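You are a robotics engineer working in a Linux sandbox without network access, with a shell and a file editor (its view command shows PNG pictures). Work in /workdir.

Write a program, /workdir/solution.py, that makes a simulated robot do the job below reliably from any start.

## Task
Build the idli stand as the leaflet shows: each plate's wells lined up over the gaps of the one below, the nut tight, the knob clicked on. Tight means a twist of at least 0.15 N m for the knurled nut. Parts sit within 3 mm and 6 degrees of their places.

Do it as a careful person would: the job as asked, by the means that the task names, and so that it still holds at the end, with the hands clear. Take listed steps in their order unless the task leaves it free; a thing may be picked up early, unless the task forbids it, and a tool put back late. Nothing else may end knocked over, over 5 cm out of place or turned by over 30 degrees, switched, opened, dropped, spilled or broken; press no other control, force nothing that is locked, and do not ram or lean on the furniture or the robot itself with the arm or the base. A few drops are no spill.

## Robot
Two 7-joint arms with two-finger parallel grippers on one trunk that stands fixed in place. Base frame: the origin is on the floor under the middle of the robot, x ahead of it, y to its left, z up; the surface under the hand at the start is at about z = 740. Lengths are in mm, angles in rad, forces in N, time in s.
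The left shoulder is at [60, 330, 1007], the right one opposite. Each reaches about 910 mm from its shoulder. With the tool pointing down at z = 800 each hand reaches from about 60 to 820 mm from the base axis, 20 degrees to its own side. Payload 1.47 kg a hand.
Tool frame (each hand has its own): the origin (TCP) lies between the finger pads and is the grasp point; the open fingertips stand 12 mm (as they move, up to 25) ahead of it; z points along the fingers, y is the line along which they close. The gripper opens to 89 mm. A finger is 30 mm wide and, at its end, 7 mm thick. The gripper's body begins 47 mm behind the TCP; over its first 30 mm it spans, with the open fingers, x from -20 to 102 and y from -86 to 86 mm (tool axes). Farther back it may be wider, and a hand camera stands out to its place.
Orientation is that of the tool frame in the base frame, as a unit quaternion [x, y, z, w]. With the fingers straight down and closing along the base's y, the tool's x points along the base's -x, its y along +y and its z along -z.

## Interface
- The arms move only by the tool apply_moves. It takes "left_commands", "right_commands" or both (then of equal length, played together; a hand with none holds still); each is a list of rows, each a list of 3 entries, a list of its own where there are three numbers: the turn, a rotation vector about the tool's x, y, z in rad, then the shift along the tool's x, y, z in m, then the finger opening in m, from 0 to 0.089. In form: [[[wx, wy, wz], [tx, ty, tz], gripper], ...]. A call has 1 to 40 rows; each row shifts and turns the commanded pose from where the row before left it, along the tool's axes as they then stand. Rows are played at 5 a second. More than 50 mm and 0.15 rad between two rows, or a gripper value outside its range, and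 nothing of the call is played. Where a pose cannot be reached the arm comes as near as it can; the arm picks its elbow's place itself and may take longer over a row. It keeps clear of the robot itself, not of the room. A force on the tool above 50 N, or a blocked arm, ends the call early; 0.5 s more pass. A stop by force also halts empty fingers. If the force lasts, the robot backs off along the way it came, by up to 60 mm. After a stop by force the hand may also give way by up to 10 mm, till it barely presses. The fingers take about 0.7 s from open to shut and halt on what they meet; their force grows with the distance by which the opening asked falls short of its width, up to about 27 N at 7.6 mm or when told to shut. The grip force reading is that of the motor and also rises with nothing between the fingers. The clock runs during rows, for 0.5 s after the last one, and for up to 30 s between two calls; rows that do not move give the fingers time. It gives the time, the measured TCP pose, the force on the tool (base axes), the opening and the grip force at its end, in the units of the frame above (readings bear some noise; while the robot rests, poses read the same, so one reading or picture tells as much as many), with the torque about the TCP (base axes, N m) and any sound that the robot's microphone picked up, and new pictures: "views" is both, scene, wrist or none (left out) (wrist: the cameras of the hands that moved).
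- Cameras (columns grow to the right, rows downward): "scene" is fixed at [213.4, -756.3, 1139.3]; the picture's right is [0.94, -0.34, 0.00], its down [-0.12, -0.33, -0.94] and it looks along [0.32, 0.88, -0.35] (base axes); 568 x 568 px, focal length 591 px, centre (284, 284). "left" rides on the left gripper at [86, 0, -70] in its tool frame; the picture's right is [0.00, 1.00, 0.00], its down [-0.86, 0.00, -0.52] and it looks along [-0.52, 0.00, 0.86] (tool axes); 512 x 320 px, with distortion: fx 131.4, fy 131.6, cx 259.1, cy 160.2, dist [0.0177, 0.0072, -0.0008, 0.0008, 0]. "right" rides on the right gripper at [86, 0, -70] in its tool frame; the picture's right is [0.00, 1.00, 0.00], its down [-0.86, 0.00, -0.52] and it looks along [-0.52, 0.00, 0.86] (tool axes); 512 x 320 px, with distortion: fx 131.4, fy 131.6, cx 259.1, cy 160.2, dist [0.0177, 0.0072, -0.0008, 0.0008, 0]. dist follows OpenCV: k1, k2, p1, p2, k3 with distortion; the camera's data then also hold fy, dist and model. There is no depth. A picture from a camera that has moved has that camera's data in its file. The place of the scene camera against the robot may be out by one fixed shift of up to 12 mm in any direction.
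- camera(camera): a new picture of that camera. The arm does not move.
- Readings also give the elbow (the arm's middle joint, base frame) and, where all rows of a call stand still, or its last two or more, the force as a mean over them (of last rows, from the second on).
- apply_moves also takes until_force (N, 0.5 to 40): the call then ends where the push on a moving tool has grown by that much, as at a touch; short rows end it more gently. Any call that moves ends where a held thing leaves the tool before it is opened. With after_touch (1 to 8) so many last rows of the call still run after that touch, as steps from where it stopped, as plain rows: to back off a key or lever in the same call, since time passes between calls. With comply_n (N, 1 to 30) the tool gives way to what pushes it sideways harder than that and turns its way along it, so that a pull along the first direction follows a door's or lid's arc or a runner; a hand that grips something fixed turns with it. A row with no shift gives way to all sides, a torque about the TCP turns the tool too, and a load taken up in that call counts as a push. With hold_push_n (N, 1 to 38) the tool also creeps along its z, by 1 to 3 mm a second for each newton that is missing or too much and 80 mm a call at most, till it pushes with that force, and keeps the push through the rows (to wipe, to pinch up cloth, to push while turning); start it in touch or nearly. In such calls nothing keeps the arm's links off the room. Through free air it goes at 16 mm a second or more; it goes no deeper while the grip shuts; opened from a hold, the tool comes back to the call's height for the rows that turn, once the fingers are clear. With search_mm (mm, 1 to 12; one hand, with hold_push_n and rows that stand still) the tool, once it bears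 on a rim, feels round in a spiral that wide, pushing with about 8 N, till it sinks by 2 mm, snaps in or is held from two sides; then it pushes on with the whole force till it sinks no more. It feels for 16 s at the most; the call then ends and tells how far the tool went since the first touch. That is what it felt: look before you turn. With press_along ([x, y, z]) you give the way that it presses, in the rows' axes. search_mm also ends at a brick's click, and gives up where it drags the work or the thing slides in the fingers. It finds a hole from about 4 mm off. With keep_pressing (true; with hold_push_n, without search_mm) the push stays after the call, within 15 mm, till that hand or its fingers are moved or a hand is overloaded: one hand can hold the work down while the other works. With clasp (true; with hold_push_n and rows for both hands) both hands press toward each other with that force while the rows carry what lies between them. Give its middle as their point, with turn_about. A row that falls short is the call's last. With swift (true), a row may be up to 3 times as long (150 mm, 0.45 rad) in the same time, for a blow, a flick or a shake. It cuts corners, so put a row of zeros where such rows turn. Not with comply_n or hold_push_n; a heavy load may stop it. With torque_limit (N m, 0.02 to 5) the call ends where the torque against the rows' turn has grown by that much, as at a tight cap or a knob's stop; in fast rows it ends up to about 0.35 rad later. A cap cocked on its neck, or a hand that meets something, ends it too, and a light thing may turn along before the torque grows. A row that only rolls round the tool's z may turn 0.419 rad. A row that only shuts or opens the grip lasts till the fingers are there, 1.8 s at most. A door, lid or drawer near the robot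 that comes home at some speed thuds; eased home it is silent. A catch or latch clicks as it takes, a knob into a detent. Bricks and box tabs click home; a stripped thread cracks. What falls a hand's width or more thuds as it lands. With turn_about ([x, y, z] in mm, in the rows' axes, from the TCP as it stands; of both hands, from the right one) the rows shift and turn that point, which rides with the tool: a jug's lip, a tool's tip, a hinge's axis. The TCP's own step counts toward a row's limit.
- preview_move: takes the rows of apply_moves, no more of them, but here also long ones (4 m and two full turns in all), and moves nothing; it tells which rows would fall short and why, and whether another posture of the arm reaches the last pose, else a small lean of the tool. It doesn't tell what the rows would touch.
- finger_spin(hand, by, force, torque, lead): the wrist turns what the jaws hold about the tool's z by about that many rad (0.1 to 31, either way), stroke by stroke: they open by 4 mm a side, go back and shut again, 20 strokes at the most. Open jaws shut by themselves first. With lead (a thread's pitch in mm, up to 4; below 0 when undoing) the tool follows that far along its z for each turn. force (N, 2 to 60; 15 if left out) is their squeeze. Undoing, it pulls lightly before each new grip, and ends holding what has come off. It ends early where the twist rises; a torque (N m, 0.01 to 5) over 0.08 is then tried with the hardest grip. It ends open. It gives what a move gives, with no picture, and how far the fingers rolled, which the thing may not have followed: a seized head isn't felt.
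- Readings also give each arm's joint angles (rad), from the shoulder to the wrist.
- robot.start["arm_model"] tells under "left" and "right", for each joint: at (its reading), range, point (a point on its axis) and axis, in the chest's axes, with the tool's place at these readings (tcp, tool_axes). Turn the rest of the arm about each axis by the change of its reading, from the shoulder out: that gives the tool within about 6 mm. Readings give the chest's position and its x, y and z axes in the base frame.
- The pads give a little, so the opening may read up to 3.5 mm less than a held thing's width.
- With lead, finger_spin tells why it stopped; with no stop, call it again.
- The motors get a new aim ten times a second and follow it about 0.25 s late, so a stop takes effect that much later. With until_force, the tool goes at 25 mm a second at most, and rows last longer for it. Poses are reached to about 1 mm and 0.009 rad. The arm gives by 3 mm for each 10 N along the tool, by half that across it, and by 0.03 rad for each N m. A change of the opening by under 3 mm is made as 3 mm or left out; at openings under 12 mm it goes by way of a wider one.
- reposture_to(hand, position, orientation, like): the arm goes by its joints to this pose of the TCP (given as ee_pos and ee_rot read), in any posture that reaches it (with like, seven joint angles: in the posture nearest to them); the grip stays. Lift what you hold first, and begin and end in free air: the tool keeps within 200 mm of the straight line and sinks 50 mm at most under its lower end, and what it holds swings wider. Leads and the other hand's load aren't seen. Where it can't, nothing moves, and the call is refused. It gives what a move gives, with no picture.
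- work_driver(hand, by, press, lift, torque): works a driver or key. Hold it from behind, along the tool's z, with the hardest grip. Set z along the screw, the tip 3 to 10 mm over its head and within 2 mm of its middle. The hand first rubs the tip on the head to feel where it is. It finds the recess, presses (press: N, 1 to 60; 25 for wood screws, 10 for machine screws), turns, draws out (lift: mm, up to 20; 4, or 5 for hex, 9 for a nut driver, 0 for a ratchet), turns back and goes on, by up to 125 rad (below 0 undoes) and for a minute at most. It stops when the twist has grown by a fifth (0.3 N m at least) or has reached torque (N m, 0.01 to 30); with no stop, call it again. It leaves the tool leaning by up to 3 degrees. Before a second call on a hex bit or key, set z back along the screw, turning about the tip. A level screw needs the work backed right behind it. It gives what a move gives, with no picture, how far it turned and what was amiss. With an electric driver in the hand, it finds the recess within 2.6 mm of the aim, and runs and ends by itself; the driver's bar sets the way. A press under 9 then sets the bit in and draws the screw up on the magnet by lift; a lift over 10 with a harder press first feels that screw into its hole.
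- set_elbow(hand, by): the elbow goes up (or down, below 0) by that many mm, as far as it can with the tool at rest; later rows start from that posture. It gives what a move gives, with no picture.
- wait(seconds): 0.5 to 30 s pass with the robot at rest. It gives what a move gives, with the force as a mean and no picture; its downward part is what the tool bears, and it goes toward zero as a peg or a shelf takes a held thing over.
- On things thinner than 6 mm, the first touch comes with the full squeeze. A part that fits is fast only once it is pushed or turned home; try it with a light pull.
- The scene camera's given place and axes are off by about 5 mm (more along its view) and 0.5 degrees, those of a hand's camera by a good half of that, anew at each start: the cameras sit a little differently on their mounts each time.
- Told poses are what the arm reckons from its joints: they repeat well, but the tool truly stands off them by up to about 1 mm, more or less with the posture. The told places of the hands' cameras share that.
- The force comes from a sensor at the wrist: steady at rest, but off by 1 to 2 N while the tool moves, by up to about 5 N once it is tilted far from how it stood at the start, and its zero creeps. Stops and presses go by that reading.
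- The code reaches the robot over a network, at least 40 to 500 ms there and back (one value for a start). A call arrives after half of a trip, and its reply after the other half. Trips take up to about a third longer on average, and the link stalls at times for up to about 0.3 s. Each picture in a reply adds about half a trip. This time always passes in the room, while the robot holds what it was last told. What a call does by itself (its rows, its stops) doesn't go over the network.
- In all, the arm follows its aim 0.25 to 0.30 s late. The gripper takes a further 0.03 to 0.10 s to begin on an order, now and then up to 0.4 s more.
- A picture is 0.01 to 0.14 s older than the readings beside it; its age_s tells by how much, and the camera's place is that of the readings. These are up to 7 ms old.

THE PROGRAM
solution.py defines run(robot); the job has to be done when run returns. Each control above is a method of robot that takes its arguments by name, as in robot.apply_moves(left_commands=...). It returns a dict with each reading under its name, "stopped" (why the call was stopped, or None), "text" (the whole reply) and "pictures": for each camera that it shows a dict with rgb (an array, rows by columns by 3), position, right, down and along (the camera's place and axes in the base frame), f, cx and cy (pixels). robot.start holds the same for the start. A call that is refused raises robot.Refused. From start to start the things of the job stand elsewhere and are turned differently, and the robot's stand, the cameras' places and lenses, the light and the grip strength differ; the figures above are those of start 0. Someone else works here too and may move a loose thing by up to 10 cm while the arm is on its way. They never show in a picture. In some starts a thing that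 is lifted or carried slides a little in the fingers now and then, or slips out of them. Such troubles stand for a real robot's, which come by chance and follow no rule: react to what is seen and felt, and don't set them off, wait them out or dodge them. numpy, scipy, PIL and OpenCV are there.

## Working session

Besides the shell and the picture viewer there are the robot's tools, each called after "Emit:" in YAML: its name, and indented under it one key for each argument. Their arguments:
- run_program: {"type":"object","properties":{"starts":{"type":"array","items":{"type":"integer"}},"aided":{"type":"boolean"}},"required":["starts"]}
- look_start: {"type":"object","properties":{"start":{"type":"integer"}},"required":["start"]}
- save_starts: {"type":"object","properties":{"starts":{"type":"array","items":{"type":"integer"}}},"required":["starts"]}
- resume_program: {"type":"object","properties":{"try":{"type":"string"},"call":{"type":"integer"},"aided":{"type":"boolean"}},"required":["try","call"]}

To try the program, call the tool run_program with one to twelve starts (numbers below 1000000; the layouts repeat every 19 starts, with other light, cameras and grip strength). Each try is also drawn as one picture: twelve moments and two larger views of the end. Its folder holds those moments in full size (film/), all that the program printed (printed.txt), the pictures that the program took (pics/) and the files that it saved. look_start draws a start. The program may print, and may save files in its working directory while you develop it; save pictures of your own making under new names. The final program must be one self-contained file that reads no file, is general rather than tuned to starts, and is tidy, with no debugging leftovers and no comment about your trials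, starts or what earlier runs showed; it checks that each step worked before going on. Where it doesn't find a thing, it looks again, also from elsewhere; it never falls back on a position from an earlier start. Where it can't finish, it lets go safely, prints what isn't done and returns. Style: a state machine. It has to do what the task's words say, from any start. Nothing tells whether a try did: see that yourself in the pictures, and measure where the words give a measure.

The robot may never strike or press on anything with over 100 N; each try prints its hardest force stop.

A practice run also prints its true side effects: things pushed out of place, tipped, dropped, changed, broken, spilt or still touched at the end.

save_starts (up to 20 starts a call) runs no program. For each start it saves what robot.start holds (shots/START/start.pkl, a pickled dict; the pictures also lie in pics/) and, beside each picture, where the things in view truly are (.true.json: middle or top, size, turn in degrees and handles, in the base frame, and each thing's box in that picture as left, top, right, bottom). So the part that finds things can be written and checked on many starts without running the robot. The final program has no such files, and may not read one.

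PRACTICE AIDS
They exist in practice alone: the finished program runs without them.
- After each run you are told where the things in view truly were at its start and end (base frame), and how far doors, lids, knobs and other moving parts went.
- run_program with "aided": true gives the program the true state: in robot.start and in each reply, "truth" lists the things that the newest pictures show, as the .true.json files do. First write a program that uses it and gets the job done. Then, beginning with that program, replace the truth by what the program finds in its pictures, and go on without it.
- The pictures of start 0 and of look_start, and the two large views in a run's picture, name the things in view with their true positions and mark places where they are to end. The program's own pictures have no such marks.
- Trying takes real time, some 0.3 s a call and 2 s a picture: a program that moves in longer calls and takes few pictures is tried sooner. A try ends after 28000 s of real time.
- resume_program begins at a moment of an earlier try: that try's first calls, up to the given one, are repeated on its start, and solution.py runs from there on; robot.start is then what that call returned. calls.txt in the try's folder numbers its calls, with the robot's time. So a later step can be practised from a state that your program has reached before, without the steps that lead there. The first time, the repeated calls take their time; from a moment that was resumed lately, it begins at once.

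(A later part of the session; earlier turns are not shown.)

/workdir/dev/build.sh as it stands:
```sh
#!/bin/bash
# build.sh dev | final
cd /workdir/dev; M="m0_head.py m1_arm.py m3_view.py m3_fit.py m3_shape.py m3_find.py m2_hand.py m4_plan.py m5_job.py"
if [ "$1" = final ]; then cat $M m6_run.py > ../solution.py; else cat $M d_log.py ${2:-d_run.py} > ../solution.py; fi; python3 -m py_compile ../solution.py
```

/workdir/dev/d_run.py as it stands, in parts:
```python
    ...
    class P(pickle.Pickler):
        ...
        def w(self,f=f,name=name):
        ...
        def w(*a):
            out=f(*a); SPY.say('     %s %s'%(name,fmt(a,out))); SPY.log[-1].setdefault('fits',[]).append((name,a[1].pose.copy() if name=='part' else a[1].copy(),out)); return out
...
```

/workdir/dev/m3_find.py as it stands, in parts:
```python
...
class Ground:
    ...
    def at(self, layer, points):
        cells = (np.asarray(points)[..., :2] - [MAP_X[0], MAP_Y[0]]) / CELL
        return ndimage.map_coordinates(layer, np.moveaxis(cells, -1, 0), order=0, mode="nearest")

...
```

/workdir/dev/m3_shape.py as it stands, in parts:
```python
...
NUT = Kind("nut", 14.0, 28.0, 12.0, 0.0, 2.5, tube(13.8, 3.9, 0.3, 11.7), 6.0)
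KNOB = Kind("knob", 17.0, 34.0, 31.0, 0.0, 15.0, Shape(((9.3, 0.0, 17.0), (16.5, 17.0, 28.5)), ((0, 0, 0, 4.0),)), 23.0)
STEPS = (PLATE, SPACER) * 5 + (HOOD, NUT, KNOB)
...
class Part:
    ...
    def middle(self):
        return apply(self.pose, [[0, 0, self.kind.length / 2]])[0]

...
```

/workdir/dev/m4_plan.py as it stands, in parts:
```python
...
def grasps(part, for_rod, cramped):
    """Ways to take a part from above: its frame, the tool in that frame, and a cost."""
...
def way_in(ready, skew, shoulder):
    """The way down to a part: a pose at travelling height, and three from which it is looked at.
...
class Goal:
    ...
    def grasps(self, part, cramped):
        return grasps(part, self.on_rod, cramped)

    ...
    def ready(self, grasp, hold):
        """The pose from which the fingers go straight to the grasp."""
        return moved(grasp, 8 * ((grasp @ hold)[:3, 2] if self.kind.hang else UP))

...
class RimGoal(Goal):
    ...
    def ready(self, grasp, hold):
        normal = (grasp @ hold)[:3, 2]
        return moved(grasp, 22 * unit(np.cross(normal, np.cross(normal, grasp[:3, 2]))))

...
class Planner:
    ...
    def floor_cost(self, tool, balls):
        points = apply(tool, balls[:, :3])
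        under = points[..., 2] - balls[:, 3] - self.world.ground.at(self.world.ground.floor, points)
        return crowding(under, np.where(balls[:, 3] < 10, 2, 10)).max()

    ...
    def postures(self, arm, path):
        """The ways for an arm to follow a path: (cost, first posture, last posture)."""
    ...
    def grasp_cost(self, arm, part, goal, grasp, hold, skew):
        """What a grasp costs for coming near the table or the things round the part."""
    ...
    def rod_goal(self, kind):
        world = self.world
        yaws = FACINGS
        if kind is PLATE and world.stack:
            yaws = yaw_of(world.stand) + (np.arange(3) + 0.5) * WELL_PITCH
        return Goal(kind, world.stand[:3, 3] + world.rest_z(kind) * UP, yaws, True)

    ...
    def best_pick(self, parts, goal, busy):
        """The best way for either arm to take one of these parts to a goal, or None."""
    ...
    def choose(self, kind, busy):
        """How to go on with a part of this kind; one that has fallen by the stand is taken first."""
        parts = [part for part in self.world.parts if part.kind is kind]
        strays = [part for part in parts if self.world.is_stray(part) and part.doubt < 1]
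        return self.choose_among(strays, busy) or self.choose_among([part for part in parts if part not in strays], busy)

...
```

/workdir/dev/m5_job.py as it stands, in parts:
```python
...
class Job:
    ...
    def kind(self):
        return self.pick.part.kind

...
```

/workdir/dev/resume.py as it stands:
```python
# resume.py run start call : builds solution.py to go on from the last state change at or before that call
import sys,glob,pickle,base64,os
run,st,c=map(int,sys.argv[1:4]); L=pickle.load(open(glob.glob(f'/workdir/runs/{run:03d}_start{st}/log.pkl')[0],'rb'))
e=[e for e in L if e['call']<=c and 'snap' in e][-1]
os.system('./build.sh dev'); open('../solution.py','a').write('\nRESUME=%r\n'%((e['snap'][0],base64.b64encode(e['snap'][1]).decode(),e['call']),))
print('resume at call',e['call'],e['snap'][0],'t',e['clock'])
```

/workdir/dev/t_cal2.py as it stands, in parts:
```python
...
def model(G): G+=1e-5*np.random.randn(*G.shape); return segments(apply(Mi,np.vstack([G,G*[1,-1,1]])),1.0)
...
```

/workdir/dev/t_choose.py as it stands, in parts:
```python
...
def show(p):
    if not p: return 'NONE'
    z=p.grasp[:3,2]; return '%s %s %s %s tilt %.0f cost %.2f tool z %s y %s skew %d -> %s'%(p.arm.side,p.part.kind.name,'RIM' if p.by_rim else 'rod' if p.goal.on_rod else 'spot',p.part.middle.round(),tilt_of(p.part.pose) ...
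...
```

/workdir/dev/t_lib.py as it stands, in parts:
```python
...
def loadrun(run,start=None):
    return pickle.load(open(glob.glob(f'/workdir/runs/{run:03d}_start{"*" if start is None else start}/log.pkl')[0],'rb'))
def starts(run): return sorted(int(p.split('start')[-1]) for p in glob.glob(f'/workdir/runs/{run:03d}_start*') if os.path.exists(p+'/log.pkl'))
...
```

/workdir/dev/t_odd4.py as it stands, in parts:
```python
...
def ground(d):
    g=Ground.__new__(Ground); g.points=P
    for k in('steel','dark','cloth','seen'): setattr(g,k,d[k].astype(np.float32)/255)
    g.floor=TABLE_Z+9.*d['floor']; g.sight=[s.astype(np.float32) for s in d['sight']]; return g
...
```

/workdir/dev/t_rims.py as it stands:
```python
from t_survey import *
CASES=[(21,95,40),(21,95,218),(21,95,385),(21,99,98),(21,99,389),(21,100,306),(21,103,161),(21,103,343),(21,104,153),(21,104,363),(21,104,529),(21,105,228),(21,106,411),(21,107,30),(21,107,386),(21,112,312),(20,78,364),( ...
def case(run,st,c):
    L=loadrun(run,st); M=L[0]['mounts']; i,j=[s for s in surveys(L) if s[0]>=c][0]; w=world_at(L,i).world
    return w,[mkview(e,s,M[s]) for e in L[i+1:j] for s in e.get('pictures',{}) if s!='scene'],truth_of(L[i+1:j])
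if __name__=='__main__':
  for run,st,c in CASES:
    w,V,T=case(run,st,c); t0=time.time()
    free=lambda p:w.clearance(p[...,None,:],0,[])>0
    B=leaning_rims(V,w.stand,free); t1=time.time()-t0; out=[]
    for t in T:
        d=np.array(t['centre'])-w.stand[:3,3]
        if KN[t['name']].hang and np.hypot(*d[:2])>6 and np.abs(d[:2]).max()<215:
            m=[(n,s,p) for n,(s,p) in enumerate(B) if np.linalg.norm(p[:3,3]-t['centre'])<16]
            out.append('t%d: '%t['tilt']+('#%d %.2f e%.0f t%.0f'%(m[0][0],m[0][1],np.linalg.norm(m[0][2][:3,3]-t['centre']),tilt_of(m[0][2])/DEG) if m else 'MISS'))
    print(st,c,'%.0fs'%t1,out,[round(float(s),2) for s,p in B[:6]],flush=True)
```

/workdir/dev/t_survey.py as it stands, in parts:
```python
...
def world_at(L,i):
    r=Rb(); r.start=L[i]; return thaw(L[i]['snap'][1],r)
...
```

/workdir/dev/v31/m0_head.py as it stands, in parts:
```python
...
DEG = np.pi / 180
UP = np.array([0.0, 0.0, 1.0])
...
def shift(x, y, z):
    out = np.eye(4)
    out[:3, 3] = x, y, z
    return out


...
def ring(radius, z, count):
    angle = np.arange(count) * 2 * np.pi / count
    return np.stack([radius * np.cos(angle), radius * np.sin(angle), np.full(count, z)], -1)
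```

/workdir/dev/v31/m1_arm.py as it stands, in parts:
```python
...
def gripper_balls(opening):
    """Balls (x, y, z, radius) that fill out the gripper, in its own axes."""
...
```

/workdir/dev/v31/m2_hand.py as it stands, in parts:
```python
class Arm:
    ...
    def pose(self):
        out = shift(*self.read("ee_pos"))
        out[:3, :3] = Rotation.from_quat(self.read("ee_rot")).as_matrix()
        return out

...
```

```bash
cd /workdir/dev; cat t_choose.py t_survey.py t_lib.py tr.sh; for s in 161 168 153; do echo == $s; grep -n "\[1[12] " /workdir/runs/031_start$s/trace.txt | head -40 | cut -c1-150; done
```

```text
# t_choose.py run start call ... : what would be planned after this survey
from t_rims import *
def show(p):
    if not p: return 'NONE'
    z=p.grasp[:3,2]; return '%s %s %s %s tilt %.0f cost %.2f tool z %s y %s skew %d -> %s'%(p.arm.side,p.part.kind.name,'RIM' if p.by_rim else 'rod' if p.goal.on_rod else 'spot',p.part.middle.round(),tilt_of(p.part.pose)/DEG,p.cost,z.round(1),p.grasp[:3,1].round(1),p.skew,p.goal.position.round())
if __name__=='__main__':
  a=list(map(int,sys.argv[2:]))
  for st,c in zip(a[::2],a[1::2]):
    run=int(sys.argv[1]); L=loadrun(run,st); M=L[0]['mounts']; i,j=[s for s in surveys(L) if s[0]>=c][0]; job=world_at(L,i); w=job.world
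    V=[mkview(e,s,M[s]) for e in L[i+1:j] for s in e.get('pictures',{}) if s!='scene']; T=truth_of(L[i+1:j]); w.update(V); k=STEPS[len(w.stack)]
    for p in w.parts:
        t=min(T,key=lambda t:np.linalg.norm(t['centre']-p.middle))
        if p.kind.hang and t['tilt']>90: p.pose=p.rim@turn('x',np.pi)@shift(0,0,-p.kind.rim_z)
        if p.kind is k and not k.hang and w.distance_of(p)<130:
            p.pose,sh=measure_part(p,near_views(V,p.middle),w.ground); p.pose=moved(p.pose,t['centre']-p.middle)
    w.parts=[p for p in w.parts if p.kind is not k or w.distance_of(p)<130 or p.overturned or setattr(p,'kind',replace(k))]
    t0=time.time(); p=job.planner.choose(k,job.arm); print(st,c,'seat',w.seat_z,['r%.0f'%w.distance_of(x) for x in w.parts if x.kind is k],show(p),'%.0fs'%(time.time()-t0),flush=True)
# t_survey.py run [starts] : redo every survey, compare with the truth
from t_lib import *
import io,zlib
src=open('d_run.py').read(); exec(src[src.index('def thaw'):src.index('def _wrap_all')])
class Rb: pass
def surveys(L):
    for i in range(len(L)-1):
        if L[i+1]['tag']=='survey' and 'snap' in L[i]:
            j=i+2
            while j<len(L) and L[j]['tag']=='survey' and 'snap' not in L[j-1]: j+=1
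            yield i,j
def world_at(L,i):
    r=Rb(); r.start=L[i]; return thaw(L[i]['snap'][1],r)
def truth_of(es):
    T={}
    for e in es:
        for t in e.get('truth') or []:
            if t['name'] in KN:
                for k in [k for k,o in T.items() if o['name']==t['name'] and np.linalg.norm(np.subtract(o['centre'],t['centre']))<5]: del T[k]
                T[len(T),e['call'],tuple(t['centre'])]=t
    return list(T.values())
if __name__=='__main__':
  run=int(sys.argv[1])
  for st in list(map(int,sys.argv[2:])) or starts(run):
    L=loadrun(run,st); M=L[0]['mounts']; once=set()
    for i,j in surveys(L):
        es=L[i+(i>0):j]; V=[mkview(e,s,M[s]) for e in es for s in e.get('pictures',{}) if s!='scene']
        w=world_at(L,i).world
        if len(V)<5 or (len(w.stack),w.ground is None) in once and not os.environ.get("ALL"): continue
        once.add((len(w.stack),w.ground is None)); w.update(V); T=truth_of(es); out=[]
        if w.stand is None: print(st,i,'NO STAND'); continue
        T=[t for t in T if np.linalg.norm(np.array(t['centre'][:2])-w.stand[:2,3])>6]; used=set()
        for t in T:
            c=[p for p in w.parts if np.linalg.norm((p.middle-t['centre'])[:2])<14 and p.kind is KN[t['name']]]
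            if not c: out.append('MISS %s %s tilt %d'%(t['name'].split()[-1],t['centre'],t['tilt']))
            else:
                used.add(id(c[0]))
                if c[0].doubt>0.25 or abs(tilt_of(c[0].pose)/DEG-min(t['tilt'],180-t['tilt']))>6 and c[0].kind.hang: out.append('%s d%.1f tilt %.0f/%d'%(c[0].kind.name,c[0].doubt,tilt_of(c[0].pose)/DEG,t['tilt']))
        out+=['FALSE %s %s d%.1f'%(p.kind.name,p.middle.round(),p.doubt) for p in w.parts if id(p) not in used]
        if out: print(st,i,len(w.stack),'; '.join(out),flush=True)
import sys,glob,pickle,time,os
from mont import mont
for f in ('m0_head','m1_arm','m3_view','m3_fit','m3_shape','m3_find','m2_hand','m4_plan','m5_job'):
    if os.path.exists(f+'.py'): exec(compile(open(f+'.py').read(),f+'.py','exec'))
np.set_printoptions(precision=2,suppress=True,linewidth=190)
KN={'idli plate':PLATE,'brass spacer':SPACER,'drip hood':HOOD,'knurled nut':NUT,'black lifting knob':KNOB}
def tpose(t):
    k=KN[t['name']]; h=k.length+k.hang
    return shift(*t['centre'])@turn('z',(t['yaw']-30)*DEG)@shift(0,0,k.hang-h/2)
def loadrun(run,start=None):
    return pickle.load(open(glob.glob(f'/workdir/runs/{run:03d}_start{"*" if start is None else start}/log.pkl')[0],'rb'))
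def starts(run): return sorted(int(p.split('start')[-1]) for p in glob.glob(f'/workdir/runs/{run:03d}_start*') if os.path.exists(p+'/log.pkl'))
def mkview(e,c,mount):
    p=dict(e['pictures'][c]); p['rgb']=cv2.imdecode(p['rgb'],1)
    C=np.eye(4); C[:3,:3]=Rotation.from_matrix(np.transpose([p[a] for a in ('right','down','along')])).as_matrix()
    v=View(p,placed(C@np.linalg.inv(MOUNT),e[c+'_ee_pos']),mount,e[c+'_opening']); v.e=e; v.side=c; v.raw=p['rgb']; return v
def calib(L,c):
    vs=[mkview(e,c,MOUNT) for e in L if c in e.get('pictures',{}) and e.get(c+'_opening',0)>88][:4]
    for v in vs: v.pose=MOUNT; v.open[2:-2,2:-2]=1
    o=segments(apply(np.linalg.inv(MOUNT),np.vstack([GRIPPER_EDGES,GRIPPER_EDGES*[1,-1,1]])),1.0)
    d,s=fit(lambda e:o,MOUNT,vs,[1.8,1.8,3.6,.004,.004,.004]); return MOUNT@np.linalg.inv(d)@MOUNT
def allviews(L,mounts=None):
    M=mounts or {c:calib(L,c) for c in SIDES}
    return [mkview(e,c,M[c]) for e in L for c in e.get('pictures',{}) if c!='scene' and c+'_ee_pos' in e]
def alltruth(L):
    out={}
    for e in L:
        for t in e.get('truth') or []: out[(t['name'],tuple(np.round(np.array(t['centre'])/15)))]=t
    return list(out.values())
def zoom(v,pts,centre,half,k,gamma=0.7):
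    c=np.round(v.project(np.array([centre],float))[0]).astype(int)
    im=cv2.getRectSubPix(v.raw,(2*half,2*half),(float(c[0])-0.5,float(c[1])-0.5)); im=(255*(im/255.)**gamma).astype(np.uint8)
    im=cv2.resize(im,None,fx=k,fy=k,interpolation=cv2.INTER_CUBIC)
    for p in (v.project(pts) if len(pts) else []):
        q=np.round((p-c+half+0.5)*k-0.5).astype(int)
        if (q>=0).all() and (q<2*half*k).all(): im[q[1],q[0]]=(255,0,0)
    return im
#!/bin/bash
# tr.sh run : troubles of each start
for d in /workdir/runs/$(printf %03d $1)_start*; do echo "== ${d##*_}"; awk '/^\[/{last=$1" "$3} /^!!/{s=substr($0,4,95); if(s==p){n++}else{if(n)print "    x" n+1; n=0; print "  " last " " s}; p=s} /STAGE/{print "  " $0} /Traceback|Error/{print} END{if(n)print "    x" n+1}' $d/trace.txt; done
== 161
239:[11 t896 c412 cpu0] release 
240:[11 t896 c412 cpu1] choose nut right [ 741.7 -261.2  746. ] cost 0.66 
243:[11 t919 c423 cpu3] approach 
245:[11 t930 c428 cpu0] grasp open 26.0
249:[11 t942 c433 cpu0] recover 
251:[11 t950 c437 cpu0] recover 
254:[11 t1030 c489 cpu2] survey [439.9  67.5] k(601,-341) n(513,2)
255:[11 t1030 c489 cpu1] choose nut right [513.4   1.6 746. ] cost 0.58 
257:[11 t1043 c495 cpu1] approach 
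258:[11 t1043 c495 cpu3] choose nut right [511.4   0.6 751.7] cost 0.06 STAGE
261:[11 t1059 c501 cpu3] approach 
262:[11 t1071 c507 cpu0] grasp open 12.1
264:[11 t1081 c511 cpu0] set_down 
265:[11 t1081 c511 cpu1] choose nut left [ 391.  -115.7  753. ] cost 0.65 
267:[11 t1104 c521 cpu1] approach 
268:[11 t1104 c521 cpu1] choose nut left [ 390.  -111.2  760.8] cost 1.52 
271:[11 t1122 c529 cpu1] approach 
273:[11 t1130 c534 cpu0] grasp open 26.0
277:[11 t1141 c537 cpu0] carry 
281:[11 t1166 c552 cpu0] thread [440.3  64.9 915.4] 
295:[11 t1206 c579 cpu0] recover 
297:[11 t1207 c580 cpu0] recover 
299:[11 t1208 c581 cpu0] recover 
301:[11 t1209 c582 cpu0] recover 
303:[11 t1210 c583 cpu0] recover 
305:[11 t1212 c584 cpu0] recover 
307:[11 t1213 c585 cpu0] recover 
309:[11 t1214 c586 cpu0] recover 
312:[11 t1222 c591 cpu0] finish 
== 168
262:[11 t1029 c493 cpu0] release 
263:[11 t1029 c493 cpu1] choose nut right [ 704.2 -224.   746. ] cost 0.63 
266:[11 t1053 c505 cpu1] approach 
268:[11 t1062 c510 cpu0] grasp open 28.1
271:[11 t1071 c513 cpu0] recover 
274:[11 t1144 c559 cpu2] survey [524.6 111.5] n(580,-18) k(596,-281)
275:[11 t1144 c559 cpu1] choose nut right [580.  -17.5 755. ] cost 0.59 
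278:[11 t1157 c564 cpu1] approach 
280:[11 t1167 c570 cpu0] recover 
283:[11 t1250 c622 cpu3] survey [524.6 111.6] n(568,-15) k(597,-279)
284:[11 t1250 c622 cpu1] choose nut right [567.5 -15.  755. ] cost 0.59 
287:[11 t1264 c627 cpu1] approach 
289:[11 t1272 c632 cpu0] grasp open 27.1
293:[11 t1279 c635 cpu0] carry 
301:[11 t1338 c670 cpu0] thread [523.9 112.1 917.8] 
305:[11 t1343 c673 cpu0] seat [524.1 112.2 904.6] 
307:[12 t1347 c675 cpu0] release 
308:[12 t1347 c675 cpu0] choose 
310:[12 t1516 c688 cpu0] screw [524.  111.4 925.5] the twist at the wrist rose to the torque asked for
311:[12 t1531 c699 cpu0] tighten [523.1 111.5 925.2] None
312:[12 t1531 c699 cpu1] choose knob right [ 597.1 -279.4  764.5] cost 0.65 
315:[12 t1547 c705 cpu2] approach 
317:[12 t1556 c710 cpu0] grasp open 34.0
321:[12 t1567 c715 cpu0] recover 
323:[12 t1575 c719 cpu0] recover 
326:[12 t1651 c766 cpu2] survey [524.6 111.7] k(482,150) k(644,-67)
327:[12 t1651 c766 cpu2] choose knob right [482.5 150.  891.2] cost 0.58 
330:[12 t1663 c771 cpu0] recover 
333:[12 t1737 c813 cpu3] survey [524.7 112. ] k(645,-67)
334:[12 t1737 c813 cpu1] choose knob right [644.5 -67.1 755.5] cost 0.93 
336:[12 t1750 c818 cpu2] approach 
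337:[12 t1750 c818 cpu1] choose knob right [651.  -69.1 742.6] cost 1.02 STAGE
340:[12 t1770 c827 cpu0] approach 
342:[12 t1779 c832 cpu0] grasp open 33.7
343:[12 t1791 c836 cpu0] set_down 
344:[12 t1791 c836 cpu2] choose knob right [394.3 -68.1 752.6] cost 0.62 
347:[12 t1806 c843 cpu2] approach 
349:[12 t1817 c848 cpu0] grasp open 33.3
353:[12 t1824 c851 cpu0] carry 
355:[12 t1834 c856 cpu0] thread [524.4 112.4 915.8] 
== 153
295:[11 t1362 c611 cpu0] release 
296:[11 t1362 c611 cpu1] choose nut right [577.5 -85.  755. ] cost 0.60 
299:[11 t1389 c622 cpu2] approach 
301:[11 t1398 c627 cpu0] grasp open 26.0
305:[11 t1409 c632 cpu0] recover 
307:[11 t1425 c639 cpu0] recover 
309:[11 t1430 c640 cpu0] recover 
311:[11 t1432 c641 cpu0] recover 
313:[11 t1434 c642 cpu0] recover 
315:[11 t1436 c643 cpu0] recover 
317:[11 t1438 c644 cpu0] recover 
319:[11 t1440 c645 cpu0] recover 
321:[11 t1442 c646 cpu0] recover 
323:[11 t1444 c647 cpu0] recover 
325:[11 t1446 c648 cpu0] recover 
329:[11 t1459 c655 cpu0] finish 
```

```bash
cd /workdir/dev; export OMP_NUM_THREADS=1; sed -i 's/p.pose,sh=measure_part(p,near_views(V,p.middle),w.ground)/p.pose,sh=w.measure_part(p,near_views(V,p.middle))/' t_choose.py
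cat > t_side.py <<'EOF'
# t_side.py run starts : plan for a nut that lies overturned on the rod, or on the table
from t_choose import *
run=int(sys.argv[1])
for st in list(map(int,sys.argv[2:])) or starts(run):
    L=loadrun(run,st)
    c=[i for i,e in enumerate(L) if 'snap' in e and e['snap'][0]=='release' and e['extra']['kind']=='nut']
    if not c: continue
    job=world_at(L,c[0]); w=job.world; w.stack=list(STEPS[:11])
    w.parts.append(Part(NUT, w.stand @ shift(0, 0, w.seat_z), measured=True, top=-UP))
    t0=time.time(); p=job.planner.choose(NUT,job.arm); print(st,st%19,w.stand[:2,3],show(p),type(p.goal).__name__ if p else '',(p.goal.yaws/DEG).round() if p and len(p.goal.yaws)<20 else '','%.0fs'%(time.time()-t0),flush=True)
EOF
python3 t_side.py 30; ls ../runs | tail -30
```

```text
151 18 [456.41  -4.37] right nut spot [456.  -4. 903.] tilt 0 cost 0.75 tool z [ 0.6 -0.2 -0.8] y [ 0.3  1.  -0. ] skew 0 -> [ 394. -170.  748.] SideGoal [135. 180. 315.] 11s
025_start126
025_start127
026_start120
027_start133
027_start139
027_start140
027_start141
027_start143
027_start144
027_start145
027_start146
027_start147
027_start149
027_start150
027_start151
028_start151
029_start151
030_start151
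031_start153
031_start154
031_start155
031_start156
031_start157
031_start161
031_start162
031_start163
031_start166
031_start167
031_start168
031_start170
```

```bash
cd /workdir/dev; export OMP_NUM_THREADS=1; (python3 t_side.py 27 > /tmp/a.txt 2>&1 &) ; python3 t_side.py 31; sleep 20; cat /tmp/a.txt
```

```text
156 4 [573.5 115.5] right nut spot [573. 115. 903.] tilt 0 cost 0.83 tool z [ 0.6 -0.  -0.8] y [ 0.  1. -0.] skew 0 -> [486. -69. 749.] SideGoal [135. 180. 225. 270.] 10s
157 5 [412.66 123.11] right nut spot [413. 123. 903.] tilt 0 cost 0.82 tool z [ 0.7 -0.4 -0.6] y [ 0.5  0.9 -0. ] skew 0 -> [343. -71. 748.] SideGoal [135. 180. 225. 270. 315.] 10s
163 11 [615.88 108.8 ] right nut spot [616. 109. 903.] tilt 0 cost 0.87 tool z [ 0.6 -0.  -0.8] y [ 0.  1. -0.] skew 0 -> [537. -71. 747.] SideGoal [135. 180. 270.] 9s
168 16 [524.83 112.67] right nut spot [525. 113. 903.] tilt 0 cost 0.75 tool z [ 0.6 -0.2 -0.8] y [ 0.3  1.  -0. ] skew 0 -> [394. -68. 749.] SideGoal [135. 180. 270. 315.] 12s
170 18 [488.85   5.29] right nut spot [489.   5. 903.] tilt 0 cost 0.87 tool z [ 0.5 -0.3 -0.8] y [ 0.5  0.9 -0. ] skew 0 -> [ 393. -169.  747.] SideGoal [135. 180. 315.] 10s
133 0 [571.09 111.86] right nut spot [571. 112. 903.] tilt 0 cost 0.91 tool z [ 0.6 -0.  -0.8] y [ 0.  1. -0.] skew 0 -> [444. -70. 748.] SideGoal [135. 180. 270. 315.] 12s
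139 6 [543.61 146.03] right nut spot [544. 146. 903.] tilt 0 cost 0.74 tool z [ 0.6  0.1 -0.8] y [-0.2  1.  -0. ] skew 0 -> [437. -17. 748.] SideGoal [135. 225. 270. 315.] 12s
140 7 [523.37 162.41] right nut spot [523. 162. 903.] tilt 0 cost 0.83 tool z [ 0.6  0.2 -0.8] y [-0.3  1.  -0. ] skew 0 -> [443. -18. 748.] SideGoal [135. 225. 270. 315.] 12s
143 10 [660.4   4.8] right nut spot [660.   5. 903.] tilt 0 cost 0.68 tool z [ 0.6 -0.4 -0.7] y [ 0.5  0.9 -0. ] skew 0 -> [ 543. -170.  747.] SideGoal [135. 180. 270.] 6s
144 11 [617.42 109.89] right nut spot [617. 110. 903.] tilt 0 cost 0.97 tool z [ 0.1  0.6 -0.8] y [-1.   0.2 -0. ] skew 0 -> [ 527. -242.  748.] SideGoal [ 90. 135. 180. 270.] 11s
145 12 [515.46 115.23] left nut spot [515. 115. 903.] tilt 0 cost 0.71 tool z [ 0.6  0.6 -0.6] y [-0.7  0.7 -0. ] skew 0 -> [392. -68. 748.] SideGoal [135. 180. 315.] 13s
```

```bash
cd /workdir/dev; python3 resume.py 31 161 552; sed -n 276,296p ../runs/031_start161/trace.txt | cut -c1-140
```

```text
resume at call 552 seat t 1166.4
     stand [441.   65.7] yaw 0.0 80
[11 t1141 c537 cpu0] carry 
     feel True [441.3  65.6 923. ] dF [-0.1 -0.3  0.2]
     feel True [442.3  66.9 924. ] dF [0.1 0.1 0.8]
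     feel False [440.3  64.9 915.4] dF [0.5 0.5 0. ]
[11 t1166 c552 cpu0] thread [440.3  64.9 915.4] 
     feel False [440.3  65.  910.4] dF [-0.2  0.  -0.2]
     feel False [440.3  65.  910.5] dF [ 0.   0.1 -0.3]
     feel False [440.4  64.8 898.4] dF [1.6 2.2 1.2]
     feel False [441.2  65.4 899.9] dF [-0.5 -0.2 -0.4]
     feel False [440.9  65.8 899.4] dF [0.  0.6 0.3]
     feel False [440.1  65.6 899.9] dF [0.1 0.  0.5]
     feel False [441.   66.2 899.6] dF [-1.  -0.2  0.8]
     feel False [441.1  66.  899.3] dF [0.3 0.4 0.2]
     feel False [440.8  65.7 898.9] dF [ 0.2 -0.5  0. ]
     feel False [440.2  65.3 898.8] dF [ 0.  -0.1 -0.4]
     feel False [441.3  65.9 899.9] dF [-0.6 -1.8  0.7]
     feel False [441.   65.9 898.5] dF [ 0.1  0.3 -0.2]
!! seat: the nut does not go down to its seat
[11 t1206 c579 cpu0] recover 
!! set_down: the nut cannot be brought to its place as it is held
```

Emit:
resume_program:
  try: "031_start161"
  call: 552
  aided: true

```text
start 161: the program ran to its end; ended at 1631 s after 155 calls; force stops 0; side effects: none; picture: runs/032_start161/film.png
truly, at the start (base frame, mm): idli stand foot middle [440.0, 66.0, 832.0], turned -9.0 degrees; idli plate middle [393.0, 411.0, 759.0], turned 100.0 degrees; brass spacer middle [620.0, 496.0, 751.0], turned -15.0 degrees; idli plate middle [393.0, 239.0, 759.0], turned 165.0 degrees; brass spacer middle [548.0, 192.0, 758.0], turned -150.0 degrees; idli plate middle [547.0, 325.0, 759.0], turned 130.0 degrees; brass spacer middle [595.0, 200.0, 759.0], turned 90.0 degrees; idli plate middle [391.0, -114.0, 759.0], turned -172.0 degrees; brass spacer middle [534.0, -80.0, 759.0], turned 88.0 degrees; idli plate middle [386.0, -286.0, 759.0], turned 113.0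 degrees; brass spacer middle [526.0, -330.0, 759.0], turned 88.0 degrees; drip hood middle [542.0, -205.0, 759.0], turned 88.0 degrees; knurled nut middle [743.0, -261.0, 746.0], turned -148.0 degrees; black lifting knob middle [600.0, -335.0, 764.0], turned 106.0 degrees; hood board middle [465.0, -203.0, 749.0], turned -92.0 degrees; plate board middle [470.0, 325.0, 749.0], turned -90.0 degrees
truly, at the end (base frame, mm): idli stand foot middle [441.0, 66.0, 832.0], turned -17.0 degrees; idli plate middle [441.0, 65.0, 839.0], turned 95.0 degrees; brass spacer middle [441.0, 66.0, 879.0], turned -17.0 degrees; idli plate middle [441.0, 66.0, 767.0], turned 155.0 degrees; brass spacer middle [441.0, 66.0, 831.0], turned 168.0 degrees; idli plate middle [441.0, 65.0, 815.0], turned 154.0 degrees; brass spacer middle [441.0, 66.0, 807.0], turned 76.0 degrees; idli plate middle [441.0, 65.0, 791.0], turned -146.0 degrees; brass spacer middle [441.0, 66.0, 783.0], turned 73.0 degrees; idli plate middle [441.0, 65.0, 863.0], turned 154.0 degrees; brass spacer middle [441.0, 65.0, 855.0], turned 79.0 degrees; drip hood middle [441.0, 66.0, 887.0], turned 92.0 degrees; knurled nut middle [441.0, 66.0, 903.0], turned 38.0 degrees; black lifting knob middle [441.0, 66.0, 928.0], turned 103.0 degrees; plate board middle [470.0, 325.0, 749.0], turned -90.0 degrees; folded orange t-shirt middle [485.0, -744.0, 771.0], turned -89.0 degrees
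The idli stand is built.
```

```bash
cd /workdir/dev; cut -c1-150 ../runs/032_start161/trace.txt; python3 resume.py 31 168 766
```

```text
     feel False [440.2  64.9 910.3] dF [ 0.  -0.1 -0.4]
     feel False [440.1  64.9 910.6] dF [-0.1  0.2 -0.1]
     feel True [440.2  65.1 899.4] dF [ 0.7  0.8 -0.4]
     feel False [441.2  65.7 898.6] dF [-2.  -1.   1.1]
[11 t1177 c558 cpu0] seat [441.2  65.7 898.6] 
     feel True [441.1  65.5 897. ] dF [1.5 0.5 0.2]
[11 t1180 c560 cpu0] take_back 
[11 t1180 c560 cpu12] choose nut right [441.   65.7 903. ] cost 0.95 STAGE
     part [442.1  66.4 896.4] tilt 0 [59. 60.]
     part [442.2  66.4 896.3] tilt 0 [60. 60. 70.]
[11 t1210 c569 cpu10] approach 
     held [ 0.  -0.   0.3] 0.0 deg [71.]
[11 t1226 c574 cpu0] grasp open 27.5
     feel True [ 391.6 -116.3  761.4] dF [0.1 0.1 1. ]
[11 t1240 c579 cpu0] set_down 
[11 t1240 c579 cpu1] choose nut right [ 387.4 -112.1  761.4] cost 1.21 
     part [ 391.3 -118.2  761.1] tilt 90 [65. 66.]
     part [ 391.6 -118.4  760.5] tilt 90 [65. 68. 56.]
[11 t1263 c589 cpu7] approach 
     held [0.  0.  0.2] 0.0 deg [66.]
[11 t1276 c594 cpu0] grasp open 26.0
     held [ 0.  -0.  -0.3] 0.0 deg [67.]
     held [-0.  0.  0.] 0.0 deg [68.]
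     stand [440.   66.8] yaw 0.0 72
[11 t1285 c597 cpu0] carry 
     feel False [440.4  66.8 915.8] dF [-0.1 -0.1  0.2]
[11 t1295 c602 cpu0] thread [440.4  66.8 915.8] 
     feel False [440.3  66.7 909.5] dF [-0.3 -0.5 -0.3]
     feel True [439.9  66.6 902.8] dF [-0.4  0.8  1.1]
[11 t1299 c604 cpu0] seat [439.9  66.6 902.8] 
     stand [440.1  66.1] yaw 0.0 75
[12 t1303 c606 cpu0] release 
[12 t1303 c606 cpu0] choose 
     stand [440.3  65.8] yaw 0.0 70
[12 t1469 c618 cpu0] screw [440.4  65.5 924.2] the twist at the wrist rose to the torque asked for
[12 t1479 c626 cpu0] tighten [440.4  65.1 925.3] None
[12 t1479 c626 cpu1] choose knob right [ 601.3 -340.9  755.5] cost 0.66 
     part [ 599.7 -332.9  746.6] tilt 0 [81. 82.]
     part [ 599.7 -333.   746.9] tilt 0 [79. 82. 83.]
[12 t1496 c632 cpu5] approach 
     held [-0.  -0.   0.9] 0.0 deg [70.]
[12 t1505 c637 cpu0] grasp open 34.1
     held [ 0.   0.  -0.3] 0.0 deg [63.]
     held [0.  0.  0.2] 0.0 deg [67.]
     stand [441.5  67.3] yaw 0.0 67
[12 t1514 c640 cpu0] carry 
     feel True [441.2  68.5 919.2] dF [ 0.2  0.6 -0.1]
     feel True [441.1  69.7 921.3] dF [ 0.4 -0.4  0.2]
     feel True [441.5  65.9 922.5] dF [0.1 0.3 0.6]
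     feel True [441.9  69.5 921. ] dF [0.3 0.  0. ]
     feel True [443.3  67.9 922. ] dF [-0.3  0.5 -0.1]
     feel True [440.5  66.9 922.5] dF [-0.3 -0.4  0.8]
     feel True [442.3  65.8 922.6] dF [0.2 0.5 1.3]
     feel True [440.2  66.  922.6] dF [ 0.1 -0.1  0.8]
     feel True [442.4  69.  921.1] dF [-0.8 -0.3  0.5]
[12 t1593 c687 cpu0] thread [443.1  68.7 941.8] 
     held [-0.  0.  0.] 0.0 deg [69.]
     stand [441.5  67.5] yaw 0.0 63
[12 t1597 c689 cpu0] carry 
     feel True [441.4  68.3 921.1] dF [-0.7  0.2  0.8]
     feel True [441.   68.8 918.6] dF [ 0.3  0.6 -0.1]
[12 t1615 c699 cpu0] thread [441.   68.8 918.6] 
     feel True [441.1  68.6 912. ] dF [0.8 0.3 1. ]
[12 t1618 c700 cpu0] seat [441.1  68.6 912. ] 
     feel True [441.8  69.3 910.7] dF [ 0.9 -0.2 -0.5]
[12 t1623 c702 cpu0] click [440.6  68.3 910.4] 
     stand [440.5  67.2] yaw 0.0 72
[13 t1626 c704 cpu0] release 
[13 t1626 c704 cpu0] choose 
!! The idli stand is built.
[13 t1631 c707 cpu0] finish 
resume at call 766 choose t 1651.0
```

Emit:
resume_program:
  try: "031_start168"
  call: 766
  aided: true

```text
start 168: the program ran to its end; ended at 1986 s after 148 calls; force stops 0; side effects: none; picture: runs/033_start168/film.png
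truly, at the start (base frame, mm): idli stand foot middle [523.0, 111.0, 832.0], turned -174.0 degrees; idli plate middle [385.0, 427.0, 759.0], turned -25.0 degrees; brass spacer middle [591.0, 552.0, 749.0], turned 21.0 degrees; idli plate middle [347.0, 209.0, 755.0], turned -1.0 degrees; brass spacer middle [562.0, 318.0, 755.0], turned 10.0 degrees; idli plate middle [637.0, 424.0, 757.0], turned 4.0 degrees; brass spacer middle [517.0, 295.0, 755.0], turned -122.0 degrees; idli plate middle [393.0, -69.0, 759.0], turned -170.0 degrees; brass spacer middle [535.0, -30.0, 759.0], turned 90.0 degrees; idli plate middle [380.0, -253.0, 759.0], turned 94.0 degrees; brass spacer middle [535.0, -280.0, 759.0], turned 90.0 degrees; drip hood middle [547.0, -155.0, 759.0], turned 90.0 degrees; knurled nut middle [702.0, -222.0, 746.0], turned -59.0 degrees; black lifting knob middle [595.0, -280.0, 764.0], turned 90.0 degrees; hood board middle [470.0, -155.0, 749.0], turned -90.0 degrees; plate board middle [470.0, 375.0, 749.0], turned -90.0 degrees
truly, at the end (base frame, mm): idli stand foot middle [523.0, 112.0, 832.0], turned -176.0 degrees; idli plate middle [523.0, 112.0, 839.0], turned -2.0 degrees; idli plate middle [523.0, 112.0, 791.0], turned -2.0 degrees; idli plate middle [523.0, 113.0, 863.0], turned -62.0 degrees; idli plate middle [522.0, 112.0, 767.0], turned 178.0 degrees; idli plate middle [523.0, 112.0, 815.0], turned 58.0 degrees; drip hood middle [523.0, 112.0, 886.0], turned 96.0 degrees; knurled nut middle [523.0, 112.0, 902.0], turned -128.0 degrees; black lifting knob middle [523.0, 112.0, 928.0], turned -84.0 degrees; plate board middle [470.0, 375.0, 749.0], turned -90.0 degrees; folded orange t-shirt middle [485.0, -694.0, 771.0], turned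 -89.0 degrees; folded white t-shirt middle [495.0, -690.0, 750.0], turned -91.0 degrees; red napkin middle [627.0, 677.0, 755.0], its own corners [[659.0, 710.0, 741.0], [709.0, 660.0, 741.0], [672.0, 599.0, 741.0], [536.0, 752.0, 741.0]], 32% lying open
The idli stand is built.
```

```bash
cd /workdir/dev; cut -c1-150 ../runs/033_start168/trace.txt; cat > t_probes.py <<'EOF'
import sys,glob,re,collections
H=collections.defaultdict(list)
for run in sys.argv[1:]:
  for f in glob.glob(f'/workdir/runs/{int(run):03d}_start*/trace.txt'):
    n=0
    for l in open(f):
        if l.startswith('     feel'): n+=1
        m=re.match(r'\[(\d+) .*?\] (\w+)',l)
        if m:
            if m[2]=='thread': k=int(m[1]); H['plate' if k<10 and k%2==0 else 'spacer' if k<10 else ('hood','nut','knob')[k-10]].append(n)
            n=0
for k,v in H.items(): print(k,len(v),sorted(collections.Counter(v).items()))
EOF
python3 t_probes.py 20 21 22 23 24 25 26 27 31
```

```text
[12 t1651 c766 cpu2] choose knob right [482.5 150.  891.2] cost 0.58 
     part [457.3 170.  894.3] tilt 96 [28. 45.]
!! approach: the knob is not where it was seen
[12 t1662 c771 cpu0] recover 
     stand [524.6 111.8] yaw 0.0 69
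     stand [524.6 111.8] yaw 0.0 69
     stand [ 831.6 -333.7] yaw 0.0 11
[12 t1730 c810 cpu4] survey [524.6 111.8] k(644,-67) k(810,318)
[12 t1730 c810 cpu2] choose knob right [644.  -67.  755.5] cost 0.79 
     part [651.  -69.1 771.6] tilt 180 [74. 74.]
[12 t1744 c815 cpu6] approach 
[12 t1744 c815 cpu10] choose knob right [651.  -69.1 756.1] cost 1.06 STAGE
     part [651.9 -69.2 771.4] tilt 180 [72. 71.]
     part [651.9 -69.3 771.4] tilt 180 [72. 71. 71.]
[12 t1772 c821 cpu9] approach 
     held [ 0.   0.  -0.1] 0.0 deg [71.]
[12 t1789 c826 cpu0] grasp open 33.7
     feel True [394.9 -68.9 764.9] dF [0.  0.2 0.4]
[12 t1802 c831 cpu0] set_down 
[12 t1802 c831 cpu1] choose knob right [383.9 -58.  764.9] cost 0.91 
     part [399.4 -63.1 764.3] tilt 96 [82. 83.]
[12 t1821 c840 cpu0] approach 
[12 t1821 c840 cpu10] choose knob right [388.2 -52.5 762.8] cost 1.62 STAGE
     part [399.4 -62.9 764. ] tilt 96 [85. 83.]
     part [398.6 -62.4 765.2] tilt 96 [83. 83. 71.]
[12 t1842 c846 cpu0] approach 
     held [ 0.   0.  -0.1] 0.0 deg [59.]
[12 t1851 c851 cpu0] grasp open 33.3
     feel True [395.2 -68.5 765.3] dF [0.2 0.1 0.6]
[12 t1861 c856 cpu0] set_down 
[12 t1861 c856 cpu1] choose knob right [384.4 -57.6 763.8] cost 1.33 
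     part [396.4 -68.7 764.1] tilt 96 [84. 85.]
[12 t1872 c861 cpu0] approach 
[12 t1872 c861 cpu10] choose knob right [385.4 -57.7 762.6] cost 1.80 STAGE
     part [396.5 -68.7 763.9] tilt 96 [83. 82.]
     part [395.7 -68.4 765. ] tilt 96 [82. 80. 70.]
[12 t1893 c867 cpu0] approach 
     held [0. 0. 0.] 0.0 deg [61.]
[12 t1902 c872 cpu0] grasp open 33.3
     feel True [394.5 -68.2 765.1] dF [-0.3  0.   0.7]
[12 t1912 c877 cpu0] set_down 
[12 t1912 c877 cpu1] choose knob right [383.6 -57.2 763.6] cost 1.49 
     part [395.3 -67.9 764.4] tilt 96 [84. 83.]
     part [394.4 -67.5 765.6] tilt 96 [84. 81. 72.]
[12 t1925 c883 cpu0] approach 
     held [ 0.   0.  -0.2] 0.0 deg [59.]
[12 t1934 c888 cpu0] grasp open 33.3
     held [ 0.   0.  -0.4] 0.0 deg [70.]
     held [0.  0.  0.2] 0.0 deg [69.]
     stand [524.2 113. ] yaw 0.0 70
[12 t1944 c891 cpu0] carry 
     feel True [524.5 112.5 923. ] dF [0.1 0.2 0.1]
     feel True [524.6 111.9 923.3] dF [-1.3  1.9  0.9]
     feel False [524.5 112.7 916.2] dF [0.1 0.1 0. ]
[12 t1970 c906 cpu0] thread [524.5 112.7 916.2] 
     feel True [524.5 112.7 914.2] dF [-0.2 -0.1  0.7]
[12 t1972 c907 cpu0] seat [524.5 112.7 914.2] 
     feel True [524.  112.9 913.1] dF [-0.4 -0.2  0.2]
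[12 t1978 c909 cpu0] click [524.  112.8 913. ] 
     stand [524.2 113.9] yaw 0.0 77
[13 t1981 c911 cpu0] release 
[13 t1981 c911 cpu0] choose 
!! The idli stand is built.
[13 t1986 c914 cpu0] finish 
plate 253 [(1, 177), (2, 55), (3, 8), (4, 3), (5, 1), (6, 2), (7, 3), (8, 4)]
spacer 246 [(1, 152), (2, 40), (3, 31), (4, 9), (5, 3), (6, 1), (8, 1), (9, 9)]
hood 30 [(1, 22), (2, 6), (3, 1), (4, 1)]
nut 25 [(1, 14), (2, 3), (3, 4), (7, 1), (8, 1), (9, 2)]
knob 21 [(1, 17), (2, 2), (3, 1), (9, 1)]
```

```bash
cd /workdir/dev; export OMP_NUM_THREADS=1; cat > t_tmp.py <<'EOF'
from t_choose import *
L=loadrun(33,168)
for c in (831,840,856,861,877):
    i=[i for i,e in enumerate(L) if e['call']==c][0]
    job=world_at(L,i); w=job.world; P=job.planner
    print(c,L[i]['snap'][0],[(p.kind.name,p.middle.round(),round(p.lowest,1),p.pose[:3,2].round(2),p.doubt,p.blocked) for p in w.parts])
    part=min(w.parts,key=lambda p:p.middle[0]); goal=P.rod_goal(KNOB)
    print('  floor',w.ground.at(w.ground.floor,part.middle+ring(30,0,8)))
    for arm in job.arms:
      for frame,tool,style in goal.grasps(part,False):
        g=frame@tool; h=np.linalg.inv(tool)
        cst=min(P.grasp_cost(arm,part,goal,g,h,s) for s in (0,40,-40))
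        if arm.side=='right' and cst<3: print('    z',g[:3,2].round(2),'style %.2f grasp %.2f floor %.2f'%(style,cst,P.floor_cost(np.array([g]),gripper_balls(48))),[round(x[0],2) for x in P.postures(arm,way_in(goal.ready(g,h),0,arm.model.shoulder)+[g])])
    print('  ',show(P.best_pick([part],goal,job.arm)))
EOF
python3 t_tmp.py
```

```text
831 choose [('knob', array([810., 318., 756.]), np.float64(740.0), array([0., 0., 1.]), np.float32(0.6508064), []), ('knob', array([384., -58., 765.]), np.float64(748.4), array([-0.71,  0.71, -0.  ]), 0.0, [])]
  floor [749. 749. 749. 749. 749. 749. 749. 749.]
    z [ 0.61 -0.61 -0.5 ] style 0.29 grasp 0.00 floor 0.00 [np.float64(0.07), np.float64(0.16)]
    z [ 0.61 -0.61 -0.5 ] style 0.29 grasp 0.00 floor 0.00 [np.float64(0.07), np.float64(0.16)]
    z [ 0.57 -0.56 -0.6 ] style 0.20 grasp 0.00 floor 0.00 [np.float64(1.4), np.float64(0.01), np.float64(0.07)]
    z [ 0.57 -0.56 -0.6 ] style 0.20 grasp 0.00 floor 0.00 [np.float64(1.4), np.float64(0.01), np.float64(0.07)]
    z [ 0.5  -0.5  -0.71] style 0.30 grasp 0.00 floor 0.00 [np.float64(1.0), np.float64(0.01), np.float64(0.01)]
    z [ 0.5  -0.5  -0.71] style 0.30 grasp 0.00 floor 0.00 [np.float64(1.0), np.float64(0.01), np.float64(0.01)]
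    z [ 0.43 -0.43 -0.8 ] style 0.40 grasp 0.00 floor 0.00 [np.float64(0.69), np.float64(0.0), np.float64(0.0)]
    z [ 0.43 -0.43 -0.8 ] style 0.40 grasp 0.00 floor 0.00 [np.float64(0.69), np.float64(0.0), np.float64(0.0)]
   right knob rod [384. -58. 765.] tilt 90 cost 0.91 tool z [ 0.6 -0.6 -0.6] y [-0.7 -0.7  0. ] skew 0 -> [525. 112. 913.]
840 choose [('knob', array([810., 318., 756.]), np.float64(740.0), array([0., 0., 1.]), np.float32(0.6508064), []), ('knob', array([388., -53., 763.]), np.float64(745.1), array([-0.72,  0.68, -0.1 ]), 0.0, [])]
  floor [749. 749. 749. 749. 749. 749. 749. 749.]
    z [ 0.66 -0.63 -0.41] style 0.29 grasp 1.43 floor 1.43 [np.float64(0.84), np.float64(1.03)]
    z [ 0.66 -0.63 -0.41] style 0.29 grasp 1.43 floor 1.43 [np.float64(0.84), np.float64(1.03)]
    z [ 0.62 -0.59 -0.52] style 0.20 grasp 1.30 floor 1.30 [np.float64(0.06), np.float64(0.14)]
    z [ 0.62 -0.59 -0.52] style 0.20 grasp 1.30 floor 1.30 [np.float64(0.06), np.float64(0.14)]
    z [ 0.56 -0.53 -0.64] style 0.30 grasp 1.35 floor 1.35 [np.float64(1.13), np.float64(0.01), np.float64(0.06)]
    z [ 0.56 -0.53 -0.64] style 0.30 grasp 1.35 floor 1.35 [np.float64(1.13), np.float64(0.01), np.float64(0.06)]
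    z [ 0.49 -0.46 -0.74] style 0.40 grasp 1.70 floor 1.70 [np.float64(0.92), np.float64(0.0), np.float64(0.02)]
    z [ 0.49 -0.46 -0.74] style 0.40 grasp 1.70 floor 1.70 [np.float64(0.92), np.float64(0.0), np.float64(0.02)]
   right knob rod [388. -53. 763.] tilt 96 cost 2.27 tool z [ 0.6 -0.6 -0.5] y [-0.7 -0.7  0. ] skew 0 -> [525. 112. 913.]
856 choose [('knob', array([810., 318., 756.]), np.float64(740.0), array([0., 0., 1.]), np.float32(0.6508064), []), ('knob', array([384., -58., 764.]), np.float64(746.2), array([-0.7 ,  0.71, -0.1 ]), 0.0, [])]
  floor [749. 749. 749. 749. 749. 749. 749. 749.]
    z [ 0.64 -0.65 -0.41] style 0.29 grasp 0.45 floor 0.45 [np.float64(0.77), np.float64(0.96)]
    z [ 0.64 -0.65 -0.41] style 0.29 grasp 0.45 floor 0.45 [np.float64(0.77), np.float64(0.96)]
    z [ 0.6  -0.61 -0.52] style 0.20 grasp 0.38 floor 0.38 [np.float64(0.04), np.float64(0.13)]
    z [ 0.6  -0.61 -0.52] style 0.20 grasp 0.38 floor 0.38 [np.float64(0.04), np.float64(0.13)]
    z [ 0.54 -0.55 -0.64] style 0.30 grasp 0.40 floor 0.40 [np.float64(1.21), np.float64(0.01), np.float64(0.06)]
    z [ 0.54 -0.55 -0.64] style 0.30 grasp 0.40 floor 0.40 [np.float64(1.21), np.float64(0.01), np.float64(0.06)]
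    z [ 0.48 -0.48 -0.74] style 0.40 grasp 0.60 floor 0.60 [np.float64(0.96), np.float64(0.0), np.float64(0.02)]
    z [ 0.48 -0.48 -0.74] style 0.40 grasp 0.60 floor 0.60 [np.float64(0.96), np.float64(0.0), np.float64(0.02)]
   right knob rod [384. -58. 764.] tilt 96 cost 1.33 tool z [ 0.6 -0.6 -0.5] y [-0.7 -0.7 -0. ] skew 0 -> [525. 112. 913.]
861 choose [('knob', array([810., 318., 756.]), np.float64(740.0), array([0., 0., 1.]), np.float32(0.6508064), []), ('knob', array([385., -58., 763.]), np.float64(744.9), array([-0.7,  0.7, -0.1]), 0.0, [])]
  floor [749. 749. 749. 749. 749. 749. 749. 749.]
    z [ 0.64 -0.64 -0.41] style 0.29 grasp 1.62 floor 1.62 [np.float64(0.85), np.float64(1.05)]
    z [ 0.64 -0.64 -0.41] style 0.29 grasp 1.62 floor 1.62 [np.float64(0.85), np.float64(1.05)]
    z [ 0.6  -0.6  -0.52] style 0.20 grasp 1.49 floor 1.49 [np.float64(0.06), np.float64(0.15)]
    z [ 0.6  -0.6  -0.52] style 0.20 grasp 1.49 floor 1.49 [np.float64(0.06), np.float64(0.15)]
    z [ 0.55 -0.55 -0.64] style 0.30 grasp 1.54 floor 1.54 [np.float64(1.18), np.float64(0.01), np.float64(0.06)]
    z [ 0.55 -0.55 -0.64] style 0.30 grasp 1.54 floor 1.54 [np.float64(1.18), np.float64(0.01), np.float64(0.06)]
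    z [ 0.48 -0.48 -0.74] style 0.40 grasp 1.91 floor 1.91 [np.float64(0.95), np.float64(0.0), np.float64(0.02)]
    z [ 0.48 -0.48 -0.74] style 0.40 grasp 1.91 floor 1.91 [np.float64(0.95), np.float64(0.0), np.float64(0.02)]
   right knob rod [385. -58. 763.] tilt 96 cost 2.46 tool z [ 0.6 -0.6 -0.5] y [-0.7 -0.7  0. ] skew 0 -> [525. 112. 913.]
877 choose [('knob', array([810., 318., 756.]), np.float64(740.0), array([0., 0., 1.]), np.float32(0.6508064), []), ('knob', array([384., -57., 764.]), np.float64(745.9), array([-0.7 ,  0.71, -0.1 ]), 0.0, [])]
  floor [749. 749. 749. 749. 749. 749. 749. 749.]
    z [ 0.64 -0.64 -0.41] style 0.29 grasp 0.61 floor 0.61 [np.float64(0.78), np.float64(0.97)]
    z [ 0.64 -0.64 -0.41] style 0.29 grasp 0.61 floor 0.61 [np.float64(0.78), np.float64(0.97)]
    z [ 0.6  -0.6  -0.52] style 0.20 grasp 0.53 floor 0.53 [np.float64(0.05), np.float64(0.13)]
    z [ 0.6  -0.6  -0.52] style 0.20 grasp 0.53 floor 0.53 [np.float64(0.05), np.float64(0.13)]
    z [ 0.54 -0.55 -0.64] style 0.30 grasp 0.56 floor 0.56 [np.float64(1.22), np.float64(0.01), np.float64(0.06)]
    z [ 0.54 -0.55 -0.64] style 0.30 grasp 0.56 floor 0.56 [np.float64(1.22), np.float64(0.01), np.float64(0.06)]
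    z [ 0.48 -0.48 -0.74] style 0.40 grasp 0.79 floor 0.79 [np.float64(0.96), np.float64(0.0), np.float64(0.02)]
    z [ 0.48 -0.48 -0.74] style 0.40 grasp 0.79 floor 0.79 [np.float64(0.96), np.float64(0.0), np.float64(0.02)]
   right knob rod [384. -57. 764.] tilt 96 cost 1.49 tool z [ 0.6 -0.6 -0.5] y [-0.7 -0.7 -0. ] skew 0 -> [525. 112. 913.]
```

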